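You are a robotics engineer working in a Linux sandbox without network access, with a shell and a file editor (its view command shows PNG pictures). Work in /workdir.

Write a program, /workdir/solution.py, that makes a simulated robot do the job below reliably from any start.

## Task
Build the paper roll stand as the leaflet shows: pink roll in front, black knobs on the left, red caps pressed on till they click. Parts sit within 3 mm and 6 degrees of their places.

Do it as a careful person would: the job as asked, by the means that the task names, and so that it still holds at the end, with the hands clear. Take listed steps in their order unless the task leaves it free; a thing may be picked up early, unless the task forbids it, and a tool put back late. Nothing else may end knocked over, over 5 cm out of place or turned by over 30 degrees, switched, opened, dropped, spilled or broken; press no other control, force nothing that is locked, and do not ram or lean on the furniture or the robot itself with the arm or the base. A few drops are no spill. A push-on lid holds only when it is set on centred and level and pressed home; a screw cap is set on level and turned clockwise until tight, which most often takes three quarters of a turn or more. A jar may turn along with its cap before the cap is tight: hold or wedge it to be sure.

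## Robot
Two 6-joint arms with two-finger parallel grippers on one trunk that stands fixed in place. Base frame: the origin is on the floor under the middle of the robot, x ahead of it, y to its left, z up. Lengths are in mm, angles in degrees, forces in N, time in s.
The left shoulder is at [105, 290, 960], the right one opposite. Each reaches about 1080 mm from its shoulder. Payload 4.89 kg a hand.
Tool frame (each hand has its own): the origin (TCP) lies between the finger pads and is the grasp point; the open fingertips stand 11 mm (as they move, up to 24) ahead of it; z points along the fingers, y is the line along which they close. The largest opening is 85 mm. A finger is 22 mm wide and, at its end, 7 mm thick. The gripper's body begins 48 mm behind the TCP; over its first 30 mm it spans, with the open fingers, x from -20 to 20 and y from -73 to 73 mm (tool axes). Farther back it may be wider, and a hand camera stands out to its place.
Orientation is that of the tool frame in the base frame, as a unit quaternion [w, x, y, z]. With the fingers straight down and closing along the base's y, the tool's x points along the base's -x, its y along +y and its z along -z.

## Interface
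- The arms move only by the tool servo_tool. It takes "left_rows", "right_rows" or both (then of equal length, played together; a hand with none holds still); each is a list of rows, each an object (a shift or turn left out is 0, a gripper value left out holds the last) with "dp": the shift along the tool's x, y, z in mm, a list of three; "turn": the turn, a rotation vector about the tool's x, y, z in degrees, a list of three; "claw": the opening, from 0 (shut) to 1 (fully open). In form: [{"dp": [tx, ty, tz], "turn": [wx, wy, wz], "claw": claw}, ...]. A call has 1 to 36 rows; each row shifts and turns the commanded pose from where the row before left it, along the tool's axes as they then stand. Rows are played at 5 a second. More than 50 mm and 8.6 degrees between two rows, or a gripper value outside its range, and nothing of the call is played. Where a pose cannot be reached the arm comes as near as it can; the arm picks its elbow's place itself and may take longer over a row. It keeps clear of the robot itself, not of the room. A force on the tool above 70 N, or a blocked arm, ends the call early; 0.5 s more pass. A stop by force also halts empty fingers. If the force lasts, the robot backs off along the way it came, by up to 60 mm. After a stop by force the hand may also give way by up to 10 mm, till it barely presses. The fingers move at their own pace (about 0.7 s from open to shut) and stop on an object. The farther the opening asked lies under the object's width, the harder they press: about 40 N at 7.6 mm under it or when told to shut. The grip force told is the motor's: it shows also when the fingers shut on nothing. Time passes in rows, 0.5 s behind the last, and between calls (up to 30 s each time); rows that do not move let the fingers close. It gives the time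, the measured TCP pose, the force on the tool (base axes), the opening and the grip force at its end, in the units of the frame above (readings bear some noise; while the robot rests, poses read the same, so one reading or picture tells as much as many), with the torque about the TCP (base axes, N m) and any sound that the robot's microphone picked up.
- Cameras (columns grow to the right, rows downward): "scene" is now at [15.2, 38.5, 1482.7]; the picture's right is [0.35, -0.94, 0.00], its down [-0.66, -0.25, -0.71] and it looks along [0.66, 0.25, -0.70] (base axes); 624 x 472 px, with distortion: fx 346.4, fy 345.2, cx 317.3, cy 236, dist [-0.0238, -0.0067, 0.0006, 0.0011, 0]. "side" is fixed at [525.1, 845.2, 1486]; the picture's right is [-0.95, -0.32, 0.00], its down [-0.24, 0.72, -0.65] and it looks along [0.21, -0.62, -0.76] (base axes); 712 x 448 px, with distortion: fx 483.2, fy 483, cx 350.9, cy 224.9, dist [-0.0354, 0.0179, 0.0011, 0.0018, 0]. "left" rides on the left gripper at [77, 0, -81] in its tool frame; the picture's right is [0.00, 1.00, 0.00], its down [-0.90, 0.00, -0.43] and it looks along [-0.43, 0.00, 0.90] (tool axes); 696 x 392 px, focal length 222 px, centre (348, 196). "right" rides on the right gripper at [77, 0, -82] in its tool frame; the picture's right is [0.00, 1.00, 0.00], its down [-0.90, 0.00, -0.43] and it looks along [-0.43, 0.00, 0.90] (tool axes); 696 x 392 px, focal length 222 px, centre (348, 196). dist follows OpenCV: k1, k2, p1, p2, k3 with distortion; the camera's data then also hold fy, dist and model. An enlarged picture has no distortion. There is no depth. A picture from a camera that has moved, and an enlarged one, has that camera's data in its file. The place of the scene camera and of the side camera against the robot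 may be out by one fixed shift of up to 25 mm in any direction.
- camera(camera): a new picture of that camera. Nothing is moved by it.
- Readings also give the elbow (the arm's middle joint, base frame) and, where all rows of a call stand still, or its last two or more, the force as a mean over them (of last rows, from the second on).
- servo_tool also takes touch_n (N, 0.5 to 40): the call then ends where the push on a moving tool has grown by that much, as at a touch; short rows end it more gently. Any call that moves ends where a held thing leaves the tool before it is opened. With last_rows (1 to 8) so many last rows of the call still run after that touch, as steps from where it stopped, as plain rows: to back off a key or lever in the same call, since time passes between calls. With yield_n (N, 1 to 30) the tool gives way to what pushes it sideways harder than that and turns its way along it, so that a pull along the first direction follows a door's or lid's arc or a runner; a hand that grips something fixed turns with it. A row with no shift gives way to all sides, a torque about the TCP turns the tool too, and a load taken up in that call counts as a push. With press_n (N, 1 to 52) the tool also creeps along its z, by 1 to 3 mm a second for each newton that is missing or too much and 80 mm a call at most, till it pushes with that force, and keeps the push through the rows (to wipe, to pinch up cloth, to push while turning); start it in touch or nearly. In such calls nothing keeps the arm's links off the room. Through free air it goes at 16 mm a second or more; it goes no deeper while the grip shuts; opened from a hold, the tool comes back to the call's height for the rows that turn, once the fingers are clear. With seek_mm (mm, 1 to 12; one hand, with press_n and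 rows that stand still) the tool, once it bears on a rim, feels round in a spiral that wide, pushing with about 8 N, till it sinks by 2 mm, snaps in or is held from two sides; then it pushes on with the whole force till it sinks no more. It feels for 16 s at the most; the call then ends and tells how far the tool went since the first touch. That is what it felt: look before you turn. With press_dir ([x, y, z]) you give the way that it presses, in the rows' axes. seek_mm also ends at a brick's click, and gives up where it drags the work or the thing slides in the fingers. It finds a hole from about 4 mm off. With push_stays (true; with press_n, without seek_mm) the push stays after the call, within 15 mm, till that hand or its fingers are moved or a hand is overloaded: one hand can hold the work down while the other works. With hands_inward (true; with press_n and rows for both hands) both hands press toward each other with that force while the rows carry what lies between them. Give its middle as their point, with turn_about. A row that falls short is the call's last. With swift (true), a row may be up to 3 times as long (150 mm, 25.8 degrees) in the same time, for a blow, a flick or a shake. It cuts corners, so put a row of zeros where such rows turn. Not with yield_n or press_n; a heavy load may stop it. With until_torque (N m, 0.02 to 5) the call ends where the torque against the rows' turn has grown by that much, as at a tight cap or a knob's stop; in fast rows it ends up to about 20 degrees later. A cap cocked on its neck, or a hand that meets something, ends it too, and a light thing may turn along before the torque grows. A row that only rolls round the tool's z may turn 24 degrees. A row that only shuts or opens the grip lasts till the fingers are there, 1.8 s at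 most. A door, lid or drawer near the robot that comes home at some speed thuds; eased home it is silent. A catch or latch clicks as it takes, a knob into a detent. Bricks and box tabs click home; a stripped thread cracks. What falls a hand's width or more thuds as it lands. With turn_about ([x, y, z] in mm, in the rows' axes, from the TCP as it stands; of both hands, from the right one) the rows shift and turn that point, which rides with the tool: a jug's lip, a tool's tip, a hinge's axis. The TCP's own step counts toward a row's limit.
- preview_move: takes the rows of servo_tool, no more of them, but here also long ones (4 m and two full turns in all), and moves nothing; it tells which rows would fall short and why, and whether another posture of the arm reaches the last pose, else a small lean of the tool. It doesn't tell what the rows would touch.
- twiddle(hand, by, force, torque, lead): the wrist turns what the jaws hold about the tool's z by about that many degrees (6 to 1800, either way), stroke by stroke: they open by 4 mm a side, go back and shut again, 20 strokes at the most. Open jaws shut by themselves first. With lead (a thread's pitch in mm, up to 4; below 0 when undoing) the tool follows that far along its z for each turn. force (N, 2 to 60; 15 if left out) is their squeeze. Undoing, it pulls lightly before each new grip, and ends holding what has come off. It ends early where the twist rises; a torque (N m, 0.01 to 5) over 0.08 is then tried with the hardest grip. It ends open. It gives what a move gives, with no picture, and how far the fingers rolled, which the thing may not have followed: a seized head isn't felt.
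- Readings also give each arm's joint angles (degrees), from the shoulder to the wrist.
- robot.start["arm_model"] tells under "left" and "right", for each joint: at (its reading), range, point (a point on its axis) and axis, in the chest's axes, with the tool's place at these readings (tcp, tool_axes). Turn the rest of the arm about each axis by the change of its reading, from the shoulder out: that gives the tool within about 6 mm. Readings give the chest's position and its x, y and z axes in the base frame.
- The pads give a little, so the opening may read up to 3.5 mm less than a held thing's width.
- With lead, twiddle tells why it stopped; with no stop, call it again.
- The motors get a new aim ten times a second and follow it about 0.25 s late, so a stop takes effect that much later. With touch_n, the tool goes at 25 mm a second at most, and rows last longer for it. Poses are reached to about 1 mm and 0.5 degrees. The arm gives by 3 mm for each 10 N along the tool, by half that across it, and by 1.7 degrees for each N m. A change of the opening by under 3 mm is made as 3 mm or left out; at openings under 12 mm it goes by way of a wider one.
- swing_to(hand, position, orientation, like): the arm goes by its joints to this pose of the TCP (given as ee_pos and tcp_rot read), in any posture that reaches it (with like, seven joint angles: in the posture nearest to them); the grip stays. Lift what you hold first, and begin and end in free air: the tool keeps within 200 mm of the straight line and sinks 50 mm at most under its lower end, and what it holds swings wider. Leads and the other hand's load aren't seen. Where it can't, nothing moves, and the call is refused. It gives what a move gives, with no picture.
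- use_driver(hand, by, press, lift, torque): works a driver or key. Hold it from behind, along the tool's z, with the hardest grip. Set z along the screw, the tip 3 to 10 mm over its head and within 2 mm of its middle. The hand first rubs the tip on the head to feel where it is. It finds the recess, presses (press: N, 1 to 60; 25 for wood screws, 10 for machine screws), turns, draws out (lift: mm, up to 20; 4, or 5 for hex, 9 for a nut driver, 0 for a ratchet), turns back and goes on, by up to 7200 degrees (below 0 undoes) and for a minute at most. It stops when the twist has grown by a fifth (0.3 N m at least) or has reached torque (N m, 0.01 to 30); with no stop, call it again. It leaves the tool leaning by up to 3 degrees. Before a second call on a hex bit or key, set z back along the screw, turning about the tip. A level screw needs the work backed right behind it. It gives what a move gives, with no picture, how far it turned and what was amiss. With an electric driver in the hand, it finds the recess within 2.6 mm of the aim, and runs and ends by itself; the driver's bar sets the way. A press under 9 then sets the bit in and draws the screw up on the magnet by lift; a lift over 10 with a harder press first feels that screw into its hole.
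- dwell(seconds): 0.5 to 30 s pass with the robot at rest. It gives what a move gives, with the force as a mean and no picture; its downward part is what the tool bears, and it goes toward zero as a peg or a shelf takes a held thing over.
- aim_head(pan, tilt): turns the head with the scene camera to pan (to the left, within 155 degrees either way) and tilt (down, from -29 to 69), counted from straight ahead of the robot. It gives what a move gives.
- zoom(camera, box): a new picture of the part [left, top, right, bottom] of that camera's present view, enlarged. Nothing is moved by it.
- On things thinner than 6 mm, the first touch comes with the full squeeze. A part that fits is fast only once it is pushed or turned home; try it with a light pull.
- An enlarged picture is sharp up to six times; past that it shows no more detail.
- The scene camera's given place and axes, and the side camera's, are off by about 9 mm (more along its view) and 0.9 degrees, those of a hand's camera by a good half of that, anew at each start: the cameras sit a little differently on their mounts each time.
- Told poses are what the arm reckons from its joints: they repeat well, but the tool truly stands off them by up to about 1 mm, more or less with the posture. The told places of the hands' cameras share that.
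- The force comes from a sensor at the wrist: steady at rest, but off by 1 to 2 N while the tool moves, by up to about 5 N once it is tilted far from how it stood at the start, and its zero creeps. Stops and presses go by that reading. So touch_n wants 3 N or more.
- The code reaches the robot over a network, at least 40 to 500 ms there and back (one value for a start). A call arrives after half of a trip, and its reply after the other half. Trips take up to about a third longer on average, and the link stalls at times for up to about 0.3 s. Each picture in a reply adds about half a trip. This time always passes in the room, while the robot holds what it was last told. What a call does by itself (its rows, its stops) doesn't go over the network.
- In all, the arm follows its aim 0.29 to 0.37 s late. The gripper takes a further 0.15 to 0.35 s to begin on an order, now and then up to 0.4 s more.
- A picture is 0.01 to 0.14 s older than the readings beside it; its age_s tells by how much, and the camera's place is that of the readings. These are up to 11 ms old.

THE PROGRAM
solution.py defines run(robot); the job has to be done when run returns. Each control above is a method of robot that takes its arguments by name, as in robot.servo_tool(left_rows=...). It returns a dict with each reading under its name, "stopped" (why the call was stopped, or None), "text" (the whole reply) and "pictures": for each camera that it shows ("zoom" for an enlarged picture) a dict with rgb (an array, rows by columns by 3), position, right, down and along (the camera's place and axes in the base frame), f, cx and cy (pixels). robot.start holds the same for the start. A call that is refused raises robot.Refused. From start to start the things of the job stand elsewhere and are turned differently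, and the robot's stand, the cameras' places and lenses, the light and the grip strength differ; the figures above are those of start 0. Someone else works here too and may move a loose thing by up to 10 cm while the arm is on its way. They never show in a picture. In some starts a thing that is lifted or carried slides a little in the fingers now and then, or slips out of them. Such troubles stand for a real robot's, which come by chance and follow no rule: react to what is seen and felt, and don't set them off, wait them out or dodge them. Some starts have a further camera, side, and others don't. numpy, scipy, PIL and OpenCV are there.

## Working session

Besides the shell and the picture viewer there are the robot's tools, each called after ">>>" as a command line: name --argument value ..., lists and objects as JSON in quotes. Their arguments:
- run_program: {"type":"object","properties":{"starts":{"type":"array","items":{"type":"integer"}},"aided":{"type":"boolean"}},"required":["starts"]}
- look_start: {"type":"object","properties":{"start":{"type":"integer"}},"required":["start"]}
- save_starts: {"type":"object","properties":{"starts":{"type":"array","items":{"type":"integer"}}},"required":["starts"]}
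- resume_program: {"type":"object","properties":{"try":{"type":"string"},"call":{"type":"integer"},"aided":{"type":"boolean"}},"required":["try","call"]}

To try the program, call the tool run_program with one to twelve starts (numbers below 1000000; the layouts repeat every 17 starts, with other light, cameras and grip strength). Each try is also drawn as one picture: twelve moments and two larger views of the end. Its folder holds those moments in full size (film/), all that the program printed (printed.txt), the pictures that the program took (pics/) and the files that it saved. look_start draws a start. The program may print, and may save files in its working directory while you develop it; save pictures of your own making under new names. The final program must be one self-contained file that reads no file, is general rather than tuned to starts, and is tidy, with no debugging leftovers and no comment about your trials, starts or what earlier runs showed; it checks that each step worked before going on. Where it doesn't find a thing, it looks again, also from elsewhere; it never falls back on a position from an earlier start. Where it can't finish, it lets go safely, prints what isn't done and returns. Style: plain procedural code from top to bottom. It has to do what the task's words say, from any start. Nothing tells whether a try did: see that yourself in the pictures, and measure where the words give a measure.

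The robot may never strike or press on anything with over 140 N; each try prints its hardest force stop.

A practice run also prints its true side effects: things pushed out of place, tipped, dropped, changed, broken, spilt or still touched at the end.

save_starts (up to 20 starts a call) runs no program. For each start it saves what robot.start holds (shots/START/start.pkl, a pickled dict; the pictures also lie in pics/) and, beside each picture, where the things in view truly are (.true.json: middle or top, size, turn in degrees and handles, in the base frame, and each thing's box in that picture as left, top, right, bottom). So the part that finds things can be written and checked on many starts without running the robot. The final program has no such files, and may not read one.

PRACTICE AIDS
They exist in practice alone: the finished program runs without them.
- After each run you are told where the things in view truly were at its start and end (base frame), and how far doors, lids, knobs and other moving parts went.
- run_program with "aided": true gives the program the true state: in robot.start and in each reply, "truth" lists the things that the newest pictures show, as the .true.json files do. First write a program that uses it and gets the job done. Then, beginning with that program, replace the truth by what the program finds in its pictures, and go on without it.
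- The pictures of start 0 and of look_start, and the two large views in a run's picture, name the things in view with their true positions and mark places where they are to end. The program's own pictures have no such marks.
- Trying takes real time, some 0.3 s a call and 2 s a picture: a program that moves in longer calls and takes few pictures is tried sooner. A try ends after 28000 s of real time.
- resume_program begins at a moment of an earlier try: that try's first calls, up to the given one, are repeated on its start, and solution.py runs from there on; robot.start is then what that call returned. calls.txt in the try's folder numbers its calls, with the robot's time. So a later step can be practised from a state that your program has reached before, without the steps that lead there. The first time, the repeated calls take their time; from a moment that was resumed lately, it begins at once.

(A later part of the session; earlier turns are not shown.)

```bash
cd /workdir; wc -l src/*.py; cat dev/build.py; cat src/z_main.py
```

```text
   219 src/a_shapes.py
   195 src/b_motion.py
   289 src/c_vision.py
   204 src/d_search.py
   264 src/e_looking.py
   521 src/f_handling.py
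   179 src/g_stand.py
   320 src/h_rolls.py
    38 src/y_dev.py
   172 src/z_main.py
  2401 total
import sys,glob,re
final='final' in sys.argv
tail=[a for a in sys.argv[1:] if a.endswith('.py')]
files=sorted(f for f in glob.glob('/workdir/src/*.py') if not (tail and 'append' not in sys.argv and f.split('/')[-1].startswith('z_')))
src=''.join(open(f).read() for f in files)
if final:
    src='\n'.join(l for l in src.split('\n') if not l.rstrip().endswith('# DEV'))
    src=re.sub(r'\n{4,}','\n\n\n',src).rstrip('\n')+'\n'
if not tail: open('/workdir/dev/sol.py','w').write(src)
src+=''.join('\n\n'+open(f).read() for f in tail)
open('/workdir/solution.py','w').write(src)
compile(src,'solution.py','exec'); print(len(src.split('\n')),'lines')
# ---------------------------------------------------------------- the job

def start_up(robot):
    W.update(robot=robot, parts={}, built=[], places={}, threaded={}, lost=[], table=740.0,
             model=robot.start['arm_model'], chest=np.array(robot.start['chest position']))
    for hand in HANDS:
        W[hand] = {'load': {}, 'samples': 1, 'mount': MOUNT}
    take_in(robot.start)
    for hand in HANDS:
        W[hand]['aim'] = W[hand]['T']


def free_hands():
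    """Puts back what the hands hold and lifts them off the work."""
    for hand in HANDS:
        arm = W[hand]
        if arm['load']:
            try:
                slide(hand, raised(hand, arm['aim'], max(0, 30 - room_at(hand, arm['aim']))), 8)
                lay_down(hand, next(iter(arm['load'])), arm['taken from'])
            except Trouble:
                W['lost'] += list(arm['load'])
                if arm['load']:
                    slide(hand, shift(0, 0, W['table'] - arm['T'][2, 3]) @ arm['aim'], 5, touch_n=4)
        if arm['load'] or arm['T'][2, 3] < W['table'] + 150:
            let_go(hand, 8 if arm['load'] or arm['opening'] > 2 else 0, W['table'] + 170 - arm['T'][2, 3])


def seek(name, views, spots, sure):
    """Looks in the views for a part, however it lies; a spindle may stick in a roll."""
    W['parts'].pop(name, None)
    for roll in ROLLS if KIND[name] == 'spindle' else ():
        if W['threaded'].get(roll, name) == name and roll in W['parts'] and find_knob(roll, name, views) is not None:
            W['threaded'][roll] = name
            return True
    if search(KIND[name], [name], views, spots, True, sure):
        W['threaded'] = {roll: spindle for roll, spindle in W['threaded'].items() if spindle != name}
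    return name in W['parts']


def views_over(hand, targets, height, points=None):
    """Pictures from above those of the targets that the hand can get over."""
    views = []
    for target in targets:
        try:
            views.append(look_from_above(hand, target, height, points=points))
        except Trouble:
            continue
    return views


def flank_views(hand, name):
    """Enlarged pictures of a part from both its sides."""
    T, middle = pose_of(name), middle_of(name)
    axes = turn(Z, heading(T[:, int(KIND[name] == 'side')]))
    ends = middle + apply(axes, list(itertools.product((-130, 0, 130), (-35, 35), [0])))
    return views_over(hand, middle + apply(axes, [(0, -140, 0), (0, 140, 0)]), 240, ends)


def is_still_there(name, views):
    return track(name, views, far=0) and colour_agrees(KIND[name], pose_of(name), views, 0)


def find_again(hand):
    """Seeks the lost parts, and any that they have knocked, from more and more places."""
    last, views = np.r_[middle_of(W['lost'][0])[:2], W['table']], []
    near = [name for name in KIND if name not in ['base', *W['built'], *W['lost']] and norm(middle_of(name) - last) < 170]
    missing = set(W['lost'])
    for offsets, radius in (([(60, 20), (-60, -100)], 220), ([(190, -60), (-190, 0)], 360), ([(340, 0), (-340, -60)], 600)):
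        views += views_over(hand, [last + W['table frame'][:3, :3] @ [x, y, 0] for x, y in offsets], 280)
        if not views:
            continue
        old = {name: W['parts'].pop(name) for name in missing}
        old.update({name: W['parts'].pop(name) for name in near if not is_still_there(name, views)})
        spots = spots_in_front(last, radius)
        for name in filter(old.get, KIND):
            if seek(name, views, spots[outside(spots) < 130], 0.65):
                views += flank_views(hand, name)
                seek(name, views, spots_round(apply(pose_of(name), CORE[KIND[name]][0]), 25, 3), 0.9)
        missing, near = old.keys() - W['parts'].keys(), []
        W['parts'].update({name: old[name] for name in missing})
        if not missing:
            break
    W['lost'] = [name for name in W['lost'] if name in missing and not (views and is_still_there(name, views))]
    if W['lost']:
        raise Trouble(f"{W['lost'][0]} was not found")


def take_stock():
    """After a mishap: finds the stand and whatever is not where it was, and gets that clear for a grip."""
    hand = W['hands'][0]
    take_over(hand)
    find_stand(hand)
    for _ in range(3):
        loose = [name for name in W['lost'] if name not in [*W['built'], *W['threaded'].values()]]
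        if W['lost']:
            find_again(hand)
        for name in loose:
            on_table = apply(pose_of(name), SKIN[KIND[name]])[:, 2].min() < W['table'] + 5
            if on_table and not able_hands(name, holds(name), [(pose_of(name), 0)], W['threaded'].values()):
                slide_free(name)
                take_over(hand)
                break


def persist(step, *arguments):
    for attempt in range(9):
        try:
            if attempt:
                free_hands()
            if attempt and 'hands' in W:
                take_stock()
            return step(*arguments)
        except Trouble as trouble:
            log('TROUBLE', trouble)  # DEV
            print(f'{step.__name__}: {trouble}')
            if attempt == 8 or DEV.get('strict'):  # DEV
                raise  # DEV
            if attempt == 8:
                raise


def frame_needs():
    hand = W['hands'][0]
    return [(hand, [(shift(s * SIDE_X, 0, SIDE_Z) @ G, cost) for G, cost in side_grips()]) for s in BOTH] + [
        (hand, [(shift(0, s * BAR_Y, BAR_Z) @ G, cost) for G, cost in bar_grips()]) for s in BOTH]


def roll_needs():
    return [(W['hands'][0], [(shift(0, AXLE_Y, AXLE_Z + 50) @ G, cost) for G, cost in roll_grips()[:42]])]


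def check_stand():
    """Measures the finished stand, but for the bars: the rolls hide them, and they were measured as they went in."""
    names = [name for name in W['built'] if KIND[name] != 'bar']
    out = [name for name, off in zip(names, inspect(W['hands'][0], names)) if off > 3]
    if out:
        raise Trouble('out of place: ' + ', '.join(out))


def build():
    persist(survey)
    persist(bring_within_reach, frame_needs(), False)
    for s in BOTH:
        persist(build_in, 'side', shift(s * SIDE_X, 0, SIDE_Z), side_grips(), 14)
    for s in (1, -1):
        persist(build_in, 'bar', shift(0, s * BAR_Y, BAR_Z), bar_grips(), 20)
    save_state('frame')  # DEV
    persist(bring_within_reach, cap_needs() + roll_needs(), True)
    save_state('moved')  # DEV
    for roll, y in (('pink roll', -AXLE_Y), ('brown roll', AXLE_Y)):
        persist(hang_roll, roll, y)
        persist(push_home, roll)
        save_state(roll[0])  # DEV
    for roll in ('brown roll', 'pink roll'):
        persist(press_cap, roll)
    save_state('caps')  # DEV
    take_over(W['hands'][0])
    for roll in ('brown roll', 'pink roll'):
        persist(centre, roll)
    persist(check_stand)


def run(robot):
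    start_up(robot)
    try:
        build()
        print('The stand is built.')
    except Trouble as trouble:
        left_out = [name for name in KIND if name not in ['base', *W['built']]]
        print(f'Not finished: {trouble}.  Parts not built in:', ', '.join(left_out) or 'none')
        free_hands()
```

```bash
cd /workdir; cat src/a_shapes.py src/b_motion.py
```

```text
"""Builds the paper roll stand: sides, bars, pink roll, brown roll, caps.

Lengths are in mm, angles in degrees, forces in N.  Poses are 4x4 matrices in the robot's base frame.
The stand's own frame has its origin under the middle of the base board, x to the right and y to the back.
"""
import itertools

import cv2
import numpy as np
from scipy.ndimage import map_coordinates
from scipy.spatial import ConvexHull
from scipy.spatial.transform import Rotation


class Trouble(Exception):
    """A step did not work out."""


W = {}  # what is known in this run: the robot, its readings, the parts


# ---------------------------------------------------------------- poses

X, Y, Z = np.eye(3)
inv = np.linalg.inv
norm = np.linalg.norm


def unit(v):
    v = np.asarray(v, float)
    return v / np.maximum(norm(v, axis=-1, keepdims=True), 1e-9)


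def shift(*v):
    T = np.eye(4)
    T[:3, 3] = np.ravel(v)
    return T


def turn(axis, angle=1.0):
    T = np.eye(4)
    T[:3, :3] = Rotation.from_rotvec(np.radians(angle) * np.asarray(axis, float)).as_matrix()
    return T


def frame(origin, z, y):
    """The pose at origin with its z along z and its y as near to y as it can be."""
    z = unit(z)
    y = unit(y - z * np.dot(y, z))
    T = shift(origin)
    T[:3, :3] = np.c_[np.cross(y, z), y, z]
    return T


def apply(T, points):
    return np.asarray(points, float) @ T[:3, :3].T + T[:3, 3]


def rotvec(T):
    return np.degrees(Rotation.from_matrix(T[:3, :3]).as_rotvec())


def heading(v):
    return np.degrees(np.arctan2(v[1], v[0]))


def wrap(angle, period=360):
    return (angle + period / 2) % period - period / 2


def apart(A, B):
    """Distance and angle between two poses."""
    return norm(A[:3, 3] - B[:3, 3]), norm(rotvec(inv(A) @ B))


def between(A, B, count, extra_turn=0):
    """Poses from A (left out) to B; the turn about the vertical may be made longer by extra_turn."""
    q = Rotation.from_matrix(B[:3, :3] @ A[:3, :3].T).as_quat()
    yaw = wrap(2 * np.degrees(np.arctan2(q[2], q[3])))
    lean = rotvec(turn(Z, -yaw) @ B @ inv(A))
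    poses = []
    for t in np.arange(1, count + 1) / count:
        T = turn(Z, t * (yaw + extra_turn)) @ turn(lean, t) @ A
        T[:3, 3] = A[:3, 3] + t * (B[:3, 3] - A[:3, 3])
        poses.append(T)
    return poses


# ---------------------------------------------------------------- shapes of the parts and of the gripper

def box(x0, x1, y0, y1, z0, z1):
    low, high = np.array([x0, y0, z0], float), np.array([x1, y1, z1], float)
    return None, (low + high) / 2, abs(high - low) / 2


def rod(axis, start, end, radius):
    half = np.full(3, float(radius))
    half[axis] = abs(end - start) / 2
    return axis, np.eye(3)[axis] * (start + end) / 2, half


BOTH = (-1, 1)
SOLIDS = {
    'base': [box(-115, 115, -100, 100, 0, 10), box(-72.6, 72.6, -100, 100, 0, 24)]
    + [box(93.4 * s, 115 * s, -100, 100, 0, 24) for s in BOTH]
    + [box(-115, 115, 85.4 * s, 100 * s, 0, 24) for s in BOTH],
    'side': [box(-10, 10, -w, w, 0, top) for w, top in ((85, 33), (64.5, 45), (55, 68), (25.3, 95))]
    + [box(-10, 10, a * s, b * s, 0, top) for a, b, top in ((77.5, 85, 45), (42.7, 55, 95)) for s in BOTH],
    'bar': [box(-106, 106, -6, 6, 8, 22), box(-72.4, 72.4, -6, 6, 0, 22)]
    + [box(93.6 * s, 106 * s, -6, 6, 0, 22) for s in BOTH],
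    'pink': [rod(0, -70, 70, 26)],
    'brown': [rod(0, -70, 70, 26)],
    'spindle': [rod(0, -20, 0, 13), rod(0, -1, 202, 8)],
    'cap': [rod(0, 0, 22, 13)],
    'rest': [box(-60, 60, -40, 40, 0, 6)] + [box(48 * s, 60 * s, -40, 40, 0, 22) for s in BOTH],
    'cradle': [box(-50, 50, -72, 72, 0, 20)],
    'leaflet': [box(-400, 400, 15 * k, 200, 0, 45 * (k + 1)) for k in range(6)],
    'neighbours': [box(0, 300, -300, 300, 0, 100)],
}
SIDE_PROFILE = [(23.05, 95), (25.35, 90.5), (25.35, 72.3), (29.7, 68), (38.3, 68), (42.65, 72.3), (42.65, 90.5),
                (44.95, 95), (55, 95), (55, 45), (63.5, 45), (64.5, 43.5), (64.5, 33), (77.5, 33), (77.5, 43.5),
                (78.5, 45), (85, 45), (85, 0.6)]
BAR_PROFILE = [(106, 22), (106, 0), (94.6, 0), (93.6, 2), (93.6, 8), (72.4, 8), (72.4, 2), (71.4, 0)]
WIDTH = {'side': 20, 'bar': 12, 'pink': 52, 'brown': 52, 'spindle': 16, 'cap': 26}
POST = 50.7  # the width of the post between a side's slots

SIDE_X, SIDE_Z = 83, 10  # the places of the parts in the stand's frame
BAR_Y, BAR_Z = 71, 35
AXLE_Y, AXLE_Z = 34, 86
KNOB_X, CAP_X = -95, 95


def fingertip(opening):
    """How far the fingertips stand ahead of the TCP."""
    return np.sqrt(57.15 ** 2 - (opening / 2 - 5.2) ** 2) - 32.8


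def gripper_solids(opening):
    h, tip = opening / 2, fingertip(opening)
    solids = [box(-15, 15, -42, 42, -105, -52), rod(2, -200, -101, 39), box(-55, -30, -13, 13, -121, -83)]
    for s in BOTH:
        solids += [box(-11, 11, s * h, s * (h + 7.3), tip - 37.5, tip),
                   box(-7.5, 7.5, s * (h + 6), s * (h + 13.7), tip - 37.5, tip - 6.5),
                   box(-14, 14, s * (h + 1), s * (h + 32), tip - 52, tip - 35),
                   box(-19, 19, s * 9, s * max(h + 32, 67), -95, tip - 45)]
    return solids


def skin(solids, fine=5.0):
    """Points on the surfaces of solids, closer together on small ones."""
    points = []
    for axis, centre, half in solids:
        gap = fine * (1 if half.min() < 8 else 2.2)
        grid = np.stack(np.meshgrid(*[np.linspace(-1, 1, int(np.ceil(2 * h / gap)) + 1) for h in half]), -1)
        grid = grid[abs(grid).max(-1) == 1]
        if axis is not None:
            across = np.arange(3) != axis
            grid[:, across] = unit(grid[:, across]) * abs(grid[:, across]).max(1, keepdims=True)
        points.append(centre + grid * half)
    return np.vstack(points)


SKIN = {kind: skin(solids) for kind, solids in SOLIDS.items()}
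BOUNDS = {kind: (points.min(0), points.max(0)) for kind, points in SKIN.items()}
HAND_SKIN = {}


def hand_skin(opening):
    key = int(round(opening))
    if key not in HAND_SKIN:
        HAND_SKIN[key] = skin(gripper_solids(key) + [box(35, 98, -13, 13, -116, -84)])
    return HAND_SKIN[key]


def distance(solids, points):
    """Signed distance from points to the nearest of the solids."""
    nearest = np.full(len(points), np.inf)
    for axis, centre, half in solids:
        p = points - centre
        d = abs(p) - half
        if axis is not None:
            d = np.c_[d[:, axis], norm(np.delete(p, axis, 1), axis=1) - half[axis - 1]]
        nearest = np.minimum(nearest, norm(np.maximum(d, 0), axis=1) + np.minimum(d.max(1), 0))
    return nearest


def blocked(solids, eye, points, grow):
    """For each point, whether one of the solids, grown by that much, lies between it and the eye."""
    ray = points - eye
    ray[abs(ray) < 1e-9] = 1e-9
    hit = np.zeros(len(points), bool)
    for axis, centre, half in solids:
        start, size = eye - centre, half + grow
        a, b = (-size - start) / ray, (size - start) / ray
        enter, leave = np.minimum(a, b).max(1), np.maximum(a, b).min(1)
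        if axis is not None:
            o, d = np.delete(start, axis), np.delete(ray, axis, 1)
            length = (d * d).sum(1)
            middle = -(d @ o) / length
            room = middle ** 2 - (o @ o - size[axis - 1] ** 2) / length
            root = np.sqrt(np.maximum(room, 0))
            enter, leave = np.maximum(enter, middle - root), np.minimum(leave, middle + root)
        hit |= (enter < leave) & (enter < 1) & (leave > 0)
    return hit


def gap_to_parts(points, skip=(), limit=40.0):
    """The least distance from points to the known things, at most limit."""
    least = limit
    for name, part in W['parts'].items():
        if name not in skip:
            local = apply(inv(part['T']), points)
            low, high = BOUNDS[part['kind']]
            near = ((local > low - least) & (local < high + least)).all(1) if least > 0 else np.ones(len(local), bool)
            if near.any():
                least = min(least, distance(SOLIDS[part['kind']], local[near]).min())
    return least


# ---------------------------------------------------------------- the arms

HANDS = ('left', 'right')
UPPER_ARM, FOREARM, WRIST_OFFSET, WRIST_LINK, WRIST_TO_TCP, HOUSING = 425, 392, 134, 100, 242, 68
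NEAREST = 300  # of the wrist to the shoulder's axis


def other(hand):
    return HANDS[hand == 'left']


def shoulder(hand):
    return np.array(W['model'][hand]['point'][0]) + W['chest']


def posture(hand, T):
    """Reach to spare, the roll of the last joint, and the places of the wrist's three housings."""
    side = 1 if hand == 'left' else -1
    z = T[:3, 2]
    wrist = T[:3, 3] - WRIST_TO_TCP * z
    out = wrist - shoulder(hand)
    pan = np.arctan2(out[1], out[0]) + side * np.arcsin(min(1, WRIST_OFFSET / norm(out[:2])))
    ahead, across = np.array([np.cos(pan), np.sin(pan), 0]), np.array([-np.sin(pan), np.cos(pan), 0])
    link = np.cross(z, across)
    if norm(link) < 0.35:
        return -100.0, 0.0, [wrist]
    link = unit(link)
    joint = out - WRIST_LINK * link
    spare = UPPER_ARM + FOREARM - np.hypot(joint @ ahead, joint[2]) if norm(out[:2]) > NEAREST else -100.0
    roll = np.degrees(np.arctan2(np.cross(T[:3, 0], link) @ z, -link @ T[:3, 0]))
    return spare, roll, [wrist, wrist - WRIST_LINK * link, wrist - WRIST_LINK * link + side * WRIST_OFFSET * across]


def spare_reach(hand, T):
    spare, roll = posture(hand, T)[:2]
    return min(spare, 2 * (170 - abs(roll)))


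def drawn_in(hand, T, spare=10):
    """The pose T, brought toward the shoulder if it lies out of reach, or away from it if it lies too near."""
    out = (apply(T, [0, 0, -WRIST_TO_TCP]) - shoulder(hand)) * [1, 1, 0]
    T = shift(unit(out) * max(0, NEAREST + 1 - norm(out))) @ T
    for _ in range(6):
        lack = spare - posture(hand, T)[0]
        if lack < 0.5 or lack == spare + 100:
            break
        T = shift(unit((shoulder(hand) - T[:3, 3]) * [1, 1, 0]) * lack) @ T
    return T


def wrist_clearance(hand, T, skip, limit):
    housings = np.array(posture(hand, T)[2])
    return min(gap_to_parts(housings, skip, limit + HOUSING), housings[:, 2].min() - W['table']) - HOUSING


def clearance(hand, T, opening, skip=(), limit=40.0):
    """The least distance of the gripper and the wrist from the table and the known things."""
    points = apply(T, hand_skin(opening))
    return min(gap_to_parts(points, skip, limit), wrist_clearance(hand, T, skip, limit), points[:, 2].min() - W['table'] + 2)


def take_in(reply):
    if 'left_ee_pos' not in reply:
        return reply
    W['reply'] = reply
    for hand in HANDS:
        w, x, y, z = reply[hand + '_tcp_rot']
        T = shift(reply[hand + '_ee_pos'])
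        T[:3, :3] = Rotation.from_quat([x, y, z, w]).as_matrix()
        arm = W[hand]
        arm.update(T=T, opening=reply[hand + '_gripper_width'], force=np.array(reply[hand + '_force'], float))
        for name, in_hand in arm['load'].items():
            W['parts'][name]['T'] = T @ in_hand
    return reply


def call(control, **arguments):
    try:
        reply = take_in(getattr(W['robot'], control)(**arguments))
    except W['robot'].Refused as refusal:
        raise Trouble(f'{control} was refused: {refusal}')
    dev_call(control, arguments, reply)  # DEV
    return reply


def rows_for(start, poses):
    rows = []
    for T in poses:
        step = inv(start) @ T
        rows.append({'dp': step[:3, 3].tolist(), 'turn': rotvec(step).tolist()})
        start = T
    return rows


def settle_aim(hand, weight):
    """Rows start from the commanded pose, which is not told: keep an estimate of it near the readings."""
    arm = W[hand]
    error = inv(arm['aim']) @ arm['T']
    arm['aim'] = arm['aim'] @ shift(weight * error[:3, 3]) @ turn(rotvec(error), weight)


def check_load(hand):
    arm = W[hand]
    if arm['load'] and arm['opening'] < arm['held width'] - 4.5:
        names, arm['load'] = list(arm['load']), {}
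        W['lost'] += names
        raise Trouble(f'{names[0]} slipped out of the fingers')


def play(hand, poses, opening=None, loaded=False, **options):
    """Moves the tool through closely spaced poses; returns why it was stopped, if it was."""
    arm = W[hand]
    poses = list(poses) + [poses[-1]] * (0 if options else 2)
    for first in range(0, len(poses), 36):
        batch = poses[first:first + 36]
        rows = rows_for(arm['aim'], batch)
        if opening is not None:
            rows[0]['claw'] = float(np.clip(opening / 85, 0, 1))
        reply = call('servo_tool', **{hand + '_rows': rows}, **options)
        arm['aim'] = batch[-1]
        if reply['stopped'] or 'press_n' in options:
            arm['aim'], arm['samples'] = arm['T'], 0
        check_load(hand)
        if reply['stopped'] or 'press_n' in options:
            return reply['stopped']
    if not loaded:
        far_off = apart(arm['aim'], arm['T'])[0] > 3
        arm['samples'] = 1 if far_off else min(arm['samples'] + 1, 6)
        settle_aim(hand, 1 / arm['samples'])
    return None


def spaced(A, B, step, extra_turn=0):
    length, angle = apart(A, B)
    angle = abs(extra_turn) + angle
    return between(A, B, int(max(length / step, angle / min(7, step / 4), 0.5) + 0.999), extra_turn)


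def slide(hand, T, step=20.0, **options):
    """Straight to T."""
    return play(hand, spaced(W[hand]['aim'], T, step), **options)


def set_fingers(hand, opening):
    call('servo_tool', **{hand + '_rows': [{'claw': float(np.clip(opening / 85, 0, 1))}, {}, {}]})


def room_at(hand, T, opening=None):
    """Clearance of the hand, as it is and with that opening, and of what it carries, with the tool at T."""
    load, now = W[hand]['load'], W[hand]['opening']
    room = clearance(hand, T, now, load, 25)
    if opening is not None and abs(opening - now) > 3:
        room = min(room, clearance(hand, T, opening, load, 25))
    for name, in_hand in load.items():
        points = apply(T @ in_hand, SKIN[W['parts'][name]['kind']][::3])
        room = min(room, gap_to_parts(points, [*load, 'leaflet'], 25), points[:, 2].min() - W['table'])
    return room


def route(hand, goal, opening):
    """Legs up, across and down to the goal, no higher than it takes to keep clear of the known things."""
    start = W[hand]['aim']
    ends = min(room_at(hand, start, opening), room_at(hand, goal, opening))
    step = 28 if W[hand]['load'] or goal[2, 3] < W['table'] + 200 else 45
    lowest = min(start[2, 3], goal[2, 3])
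    for rise in (0, 30, 60, 90, 130, 170, 220, 280):
        up, over = (drawn_in(hand, shift(0, 0, max(0, lowest + rise - T[2, 3])) @ T, 5) for T in (start, goal))
        for extra_turn in (0, 360, -360):
            across = [drawn_in(hand, T, 5) for T in spaced(up, over, step * 0.8, extra_turn)]
            across = [T for A, B in zip([up] + across, across) for T in spaced(A, B, step * 1.01)]
            spares, rolls = np.array([posture(hand, T)[:2] for T in [start] + across + [goal]]).T
            if abs(np.diff(rolls)).max() < 90 and abs(rolls[1:]).max() < 173 and spares[1:].min() > 0:
                break
        else:
            continue
        wanted = min(18, ends - 1) if rise == 0 else 18
        if all(room_at(hand, T, opening) > wanted for T in [up] + across):
            legs = [spaced(start, up, step), across, spaced(over, goal, step)]
            if all(room_at(hand, T, opening) > min(5, ends - 1) for T in legs[0] + legs[2]):
                return [leg for leg, a in zip(legs, (start, up, over)) if max(apart(a, leg[-1])) > 0.2]
    raise Trouble(f'no clear way for the {hand} hand')


def travel(hand, goal, opening=None):
    """Goes to the goal through free air."""
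    legs = route(hand, goal, opening)
    for leg in legs:
        if play(hand, leg, opening):
            raise Trouble(f'the {hand} hand was stopped on its way')
    if not legs and opening is not None:
        set_fingers(hand, opening)
    if apart(W[hand]['T'], goal)[0] > 8:
        raise Trouble(f'the {hand} hand fell short of its goal')
```

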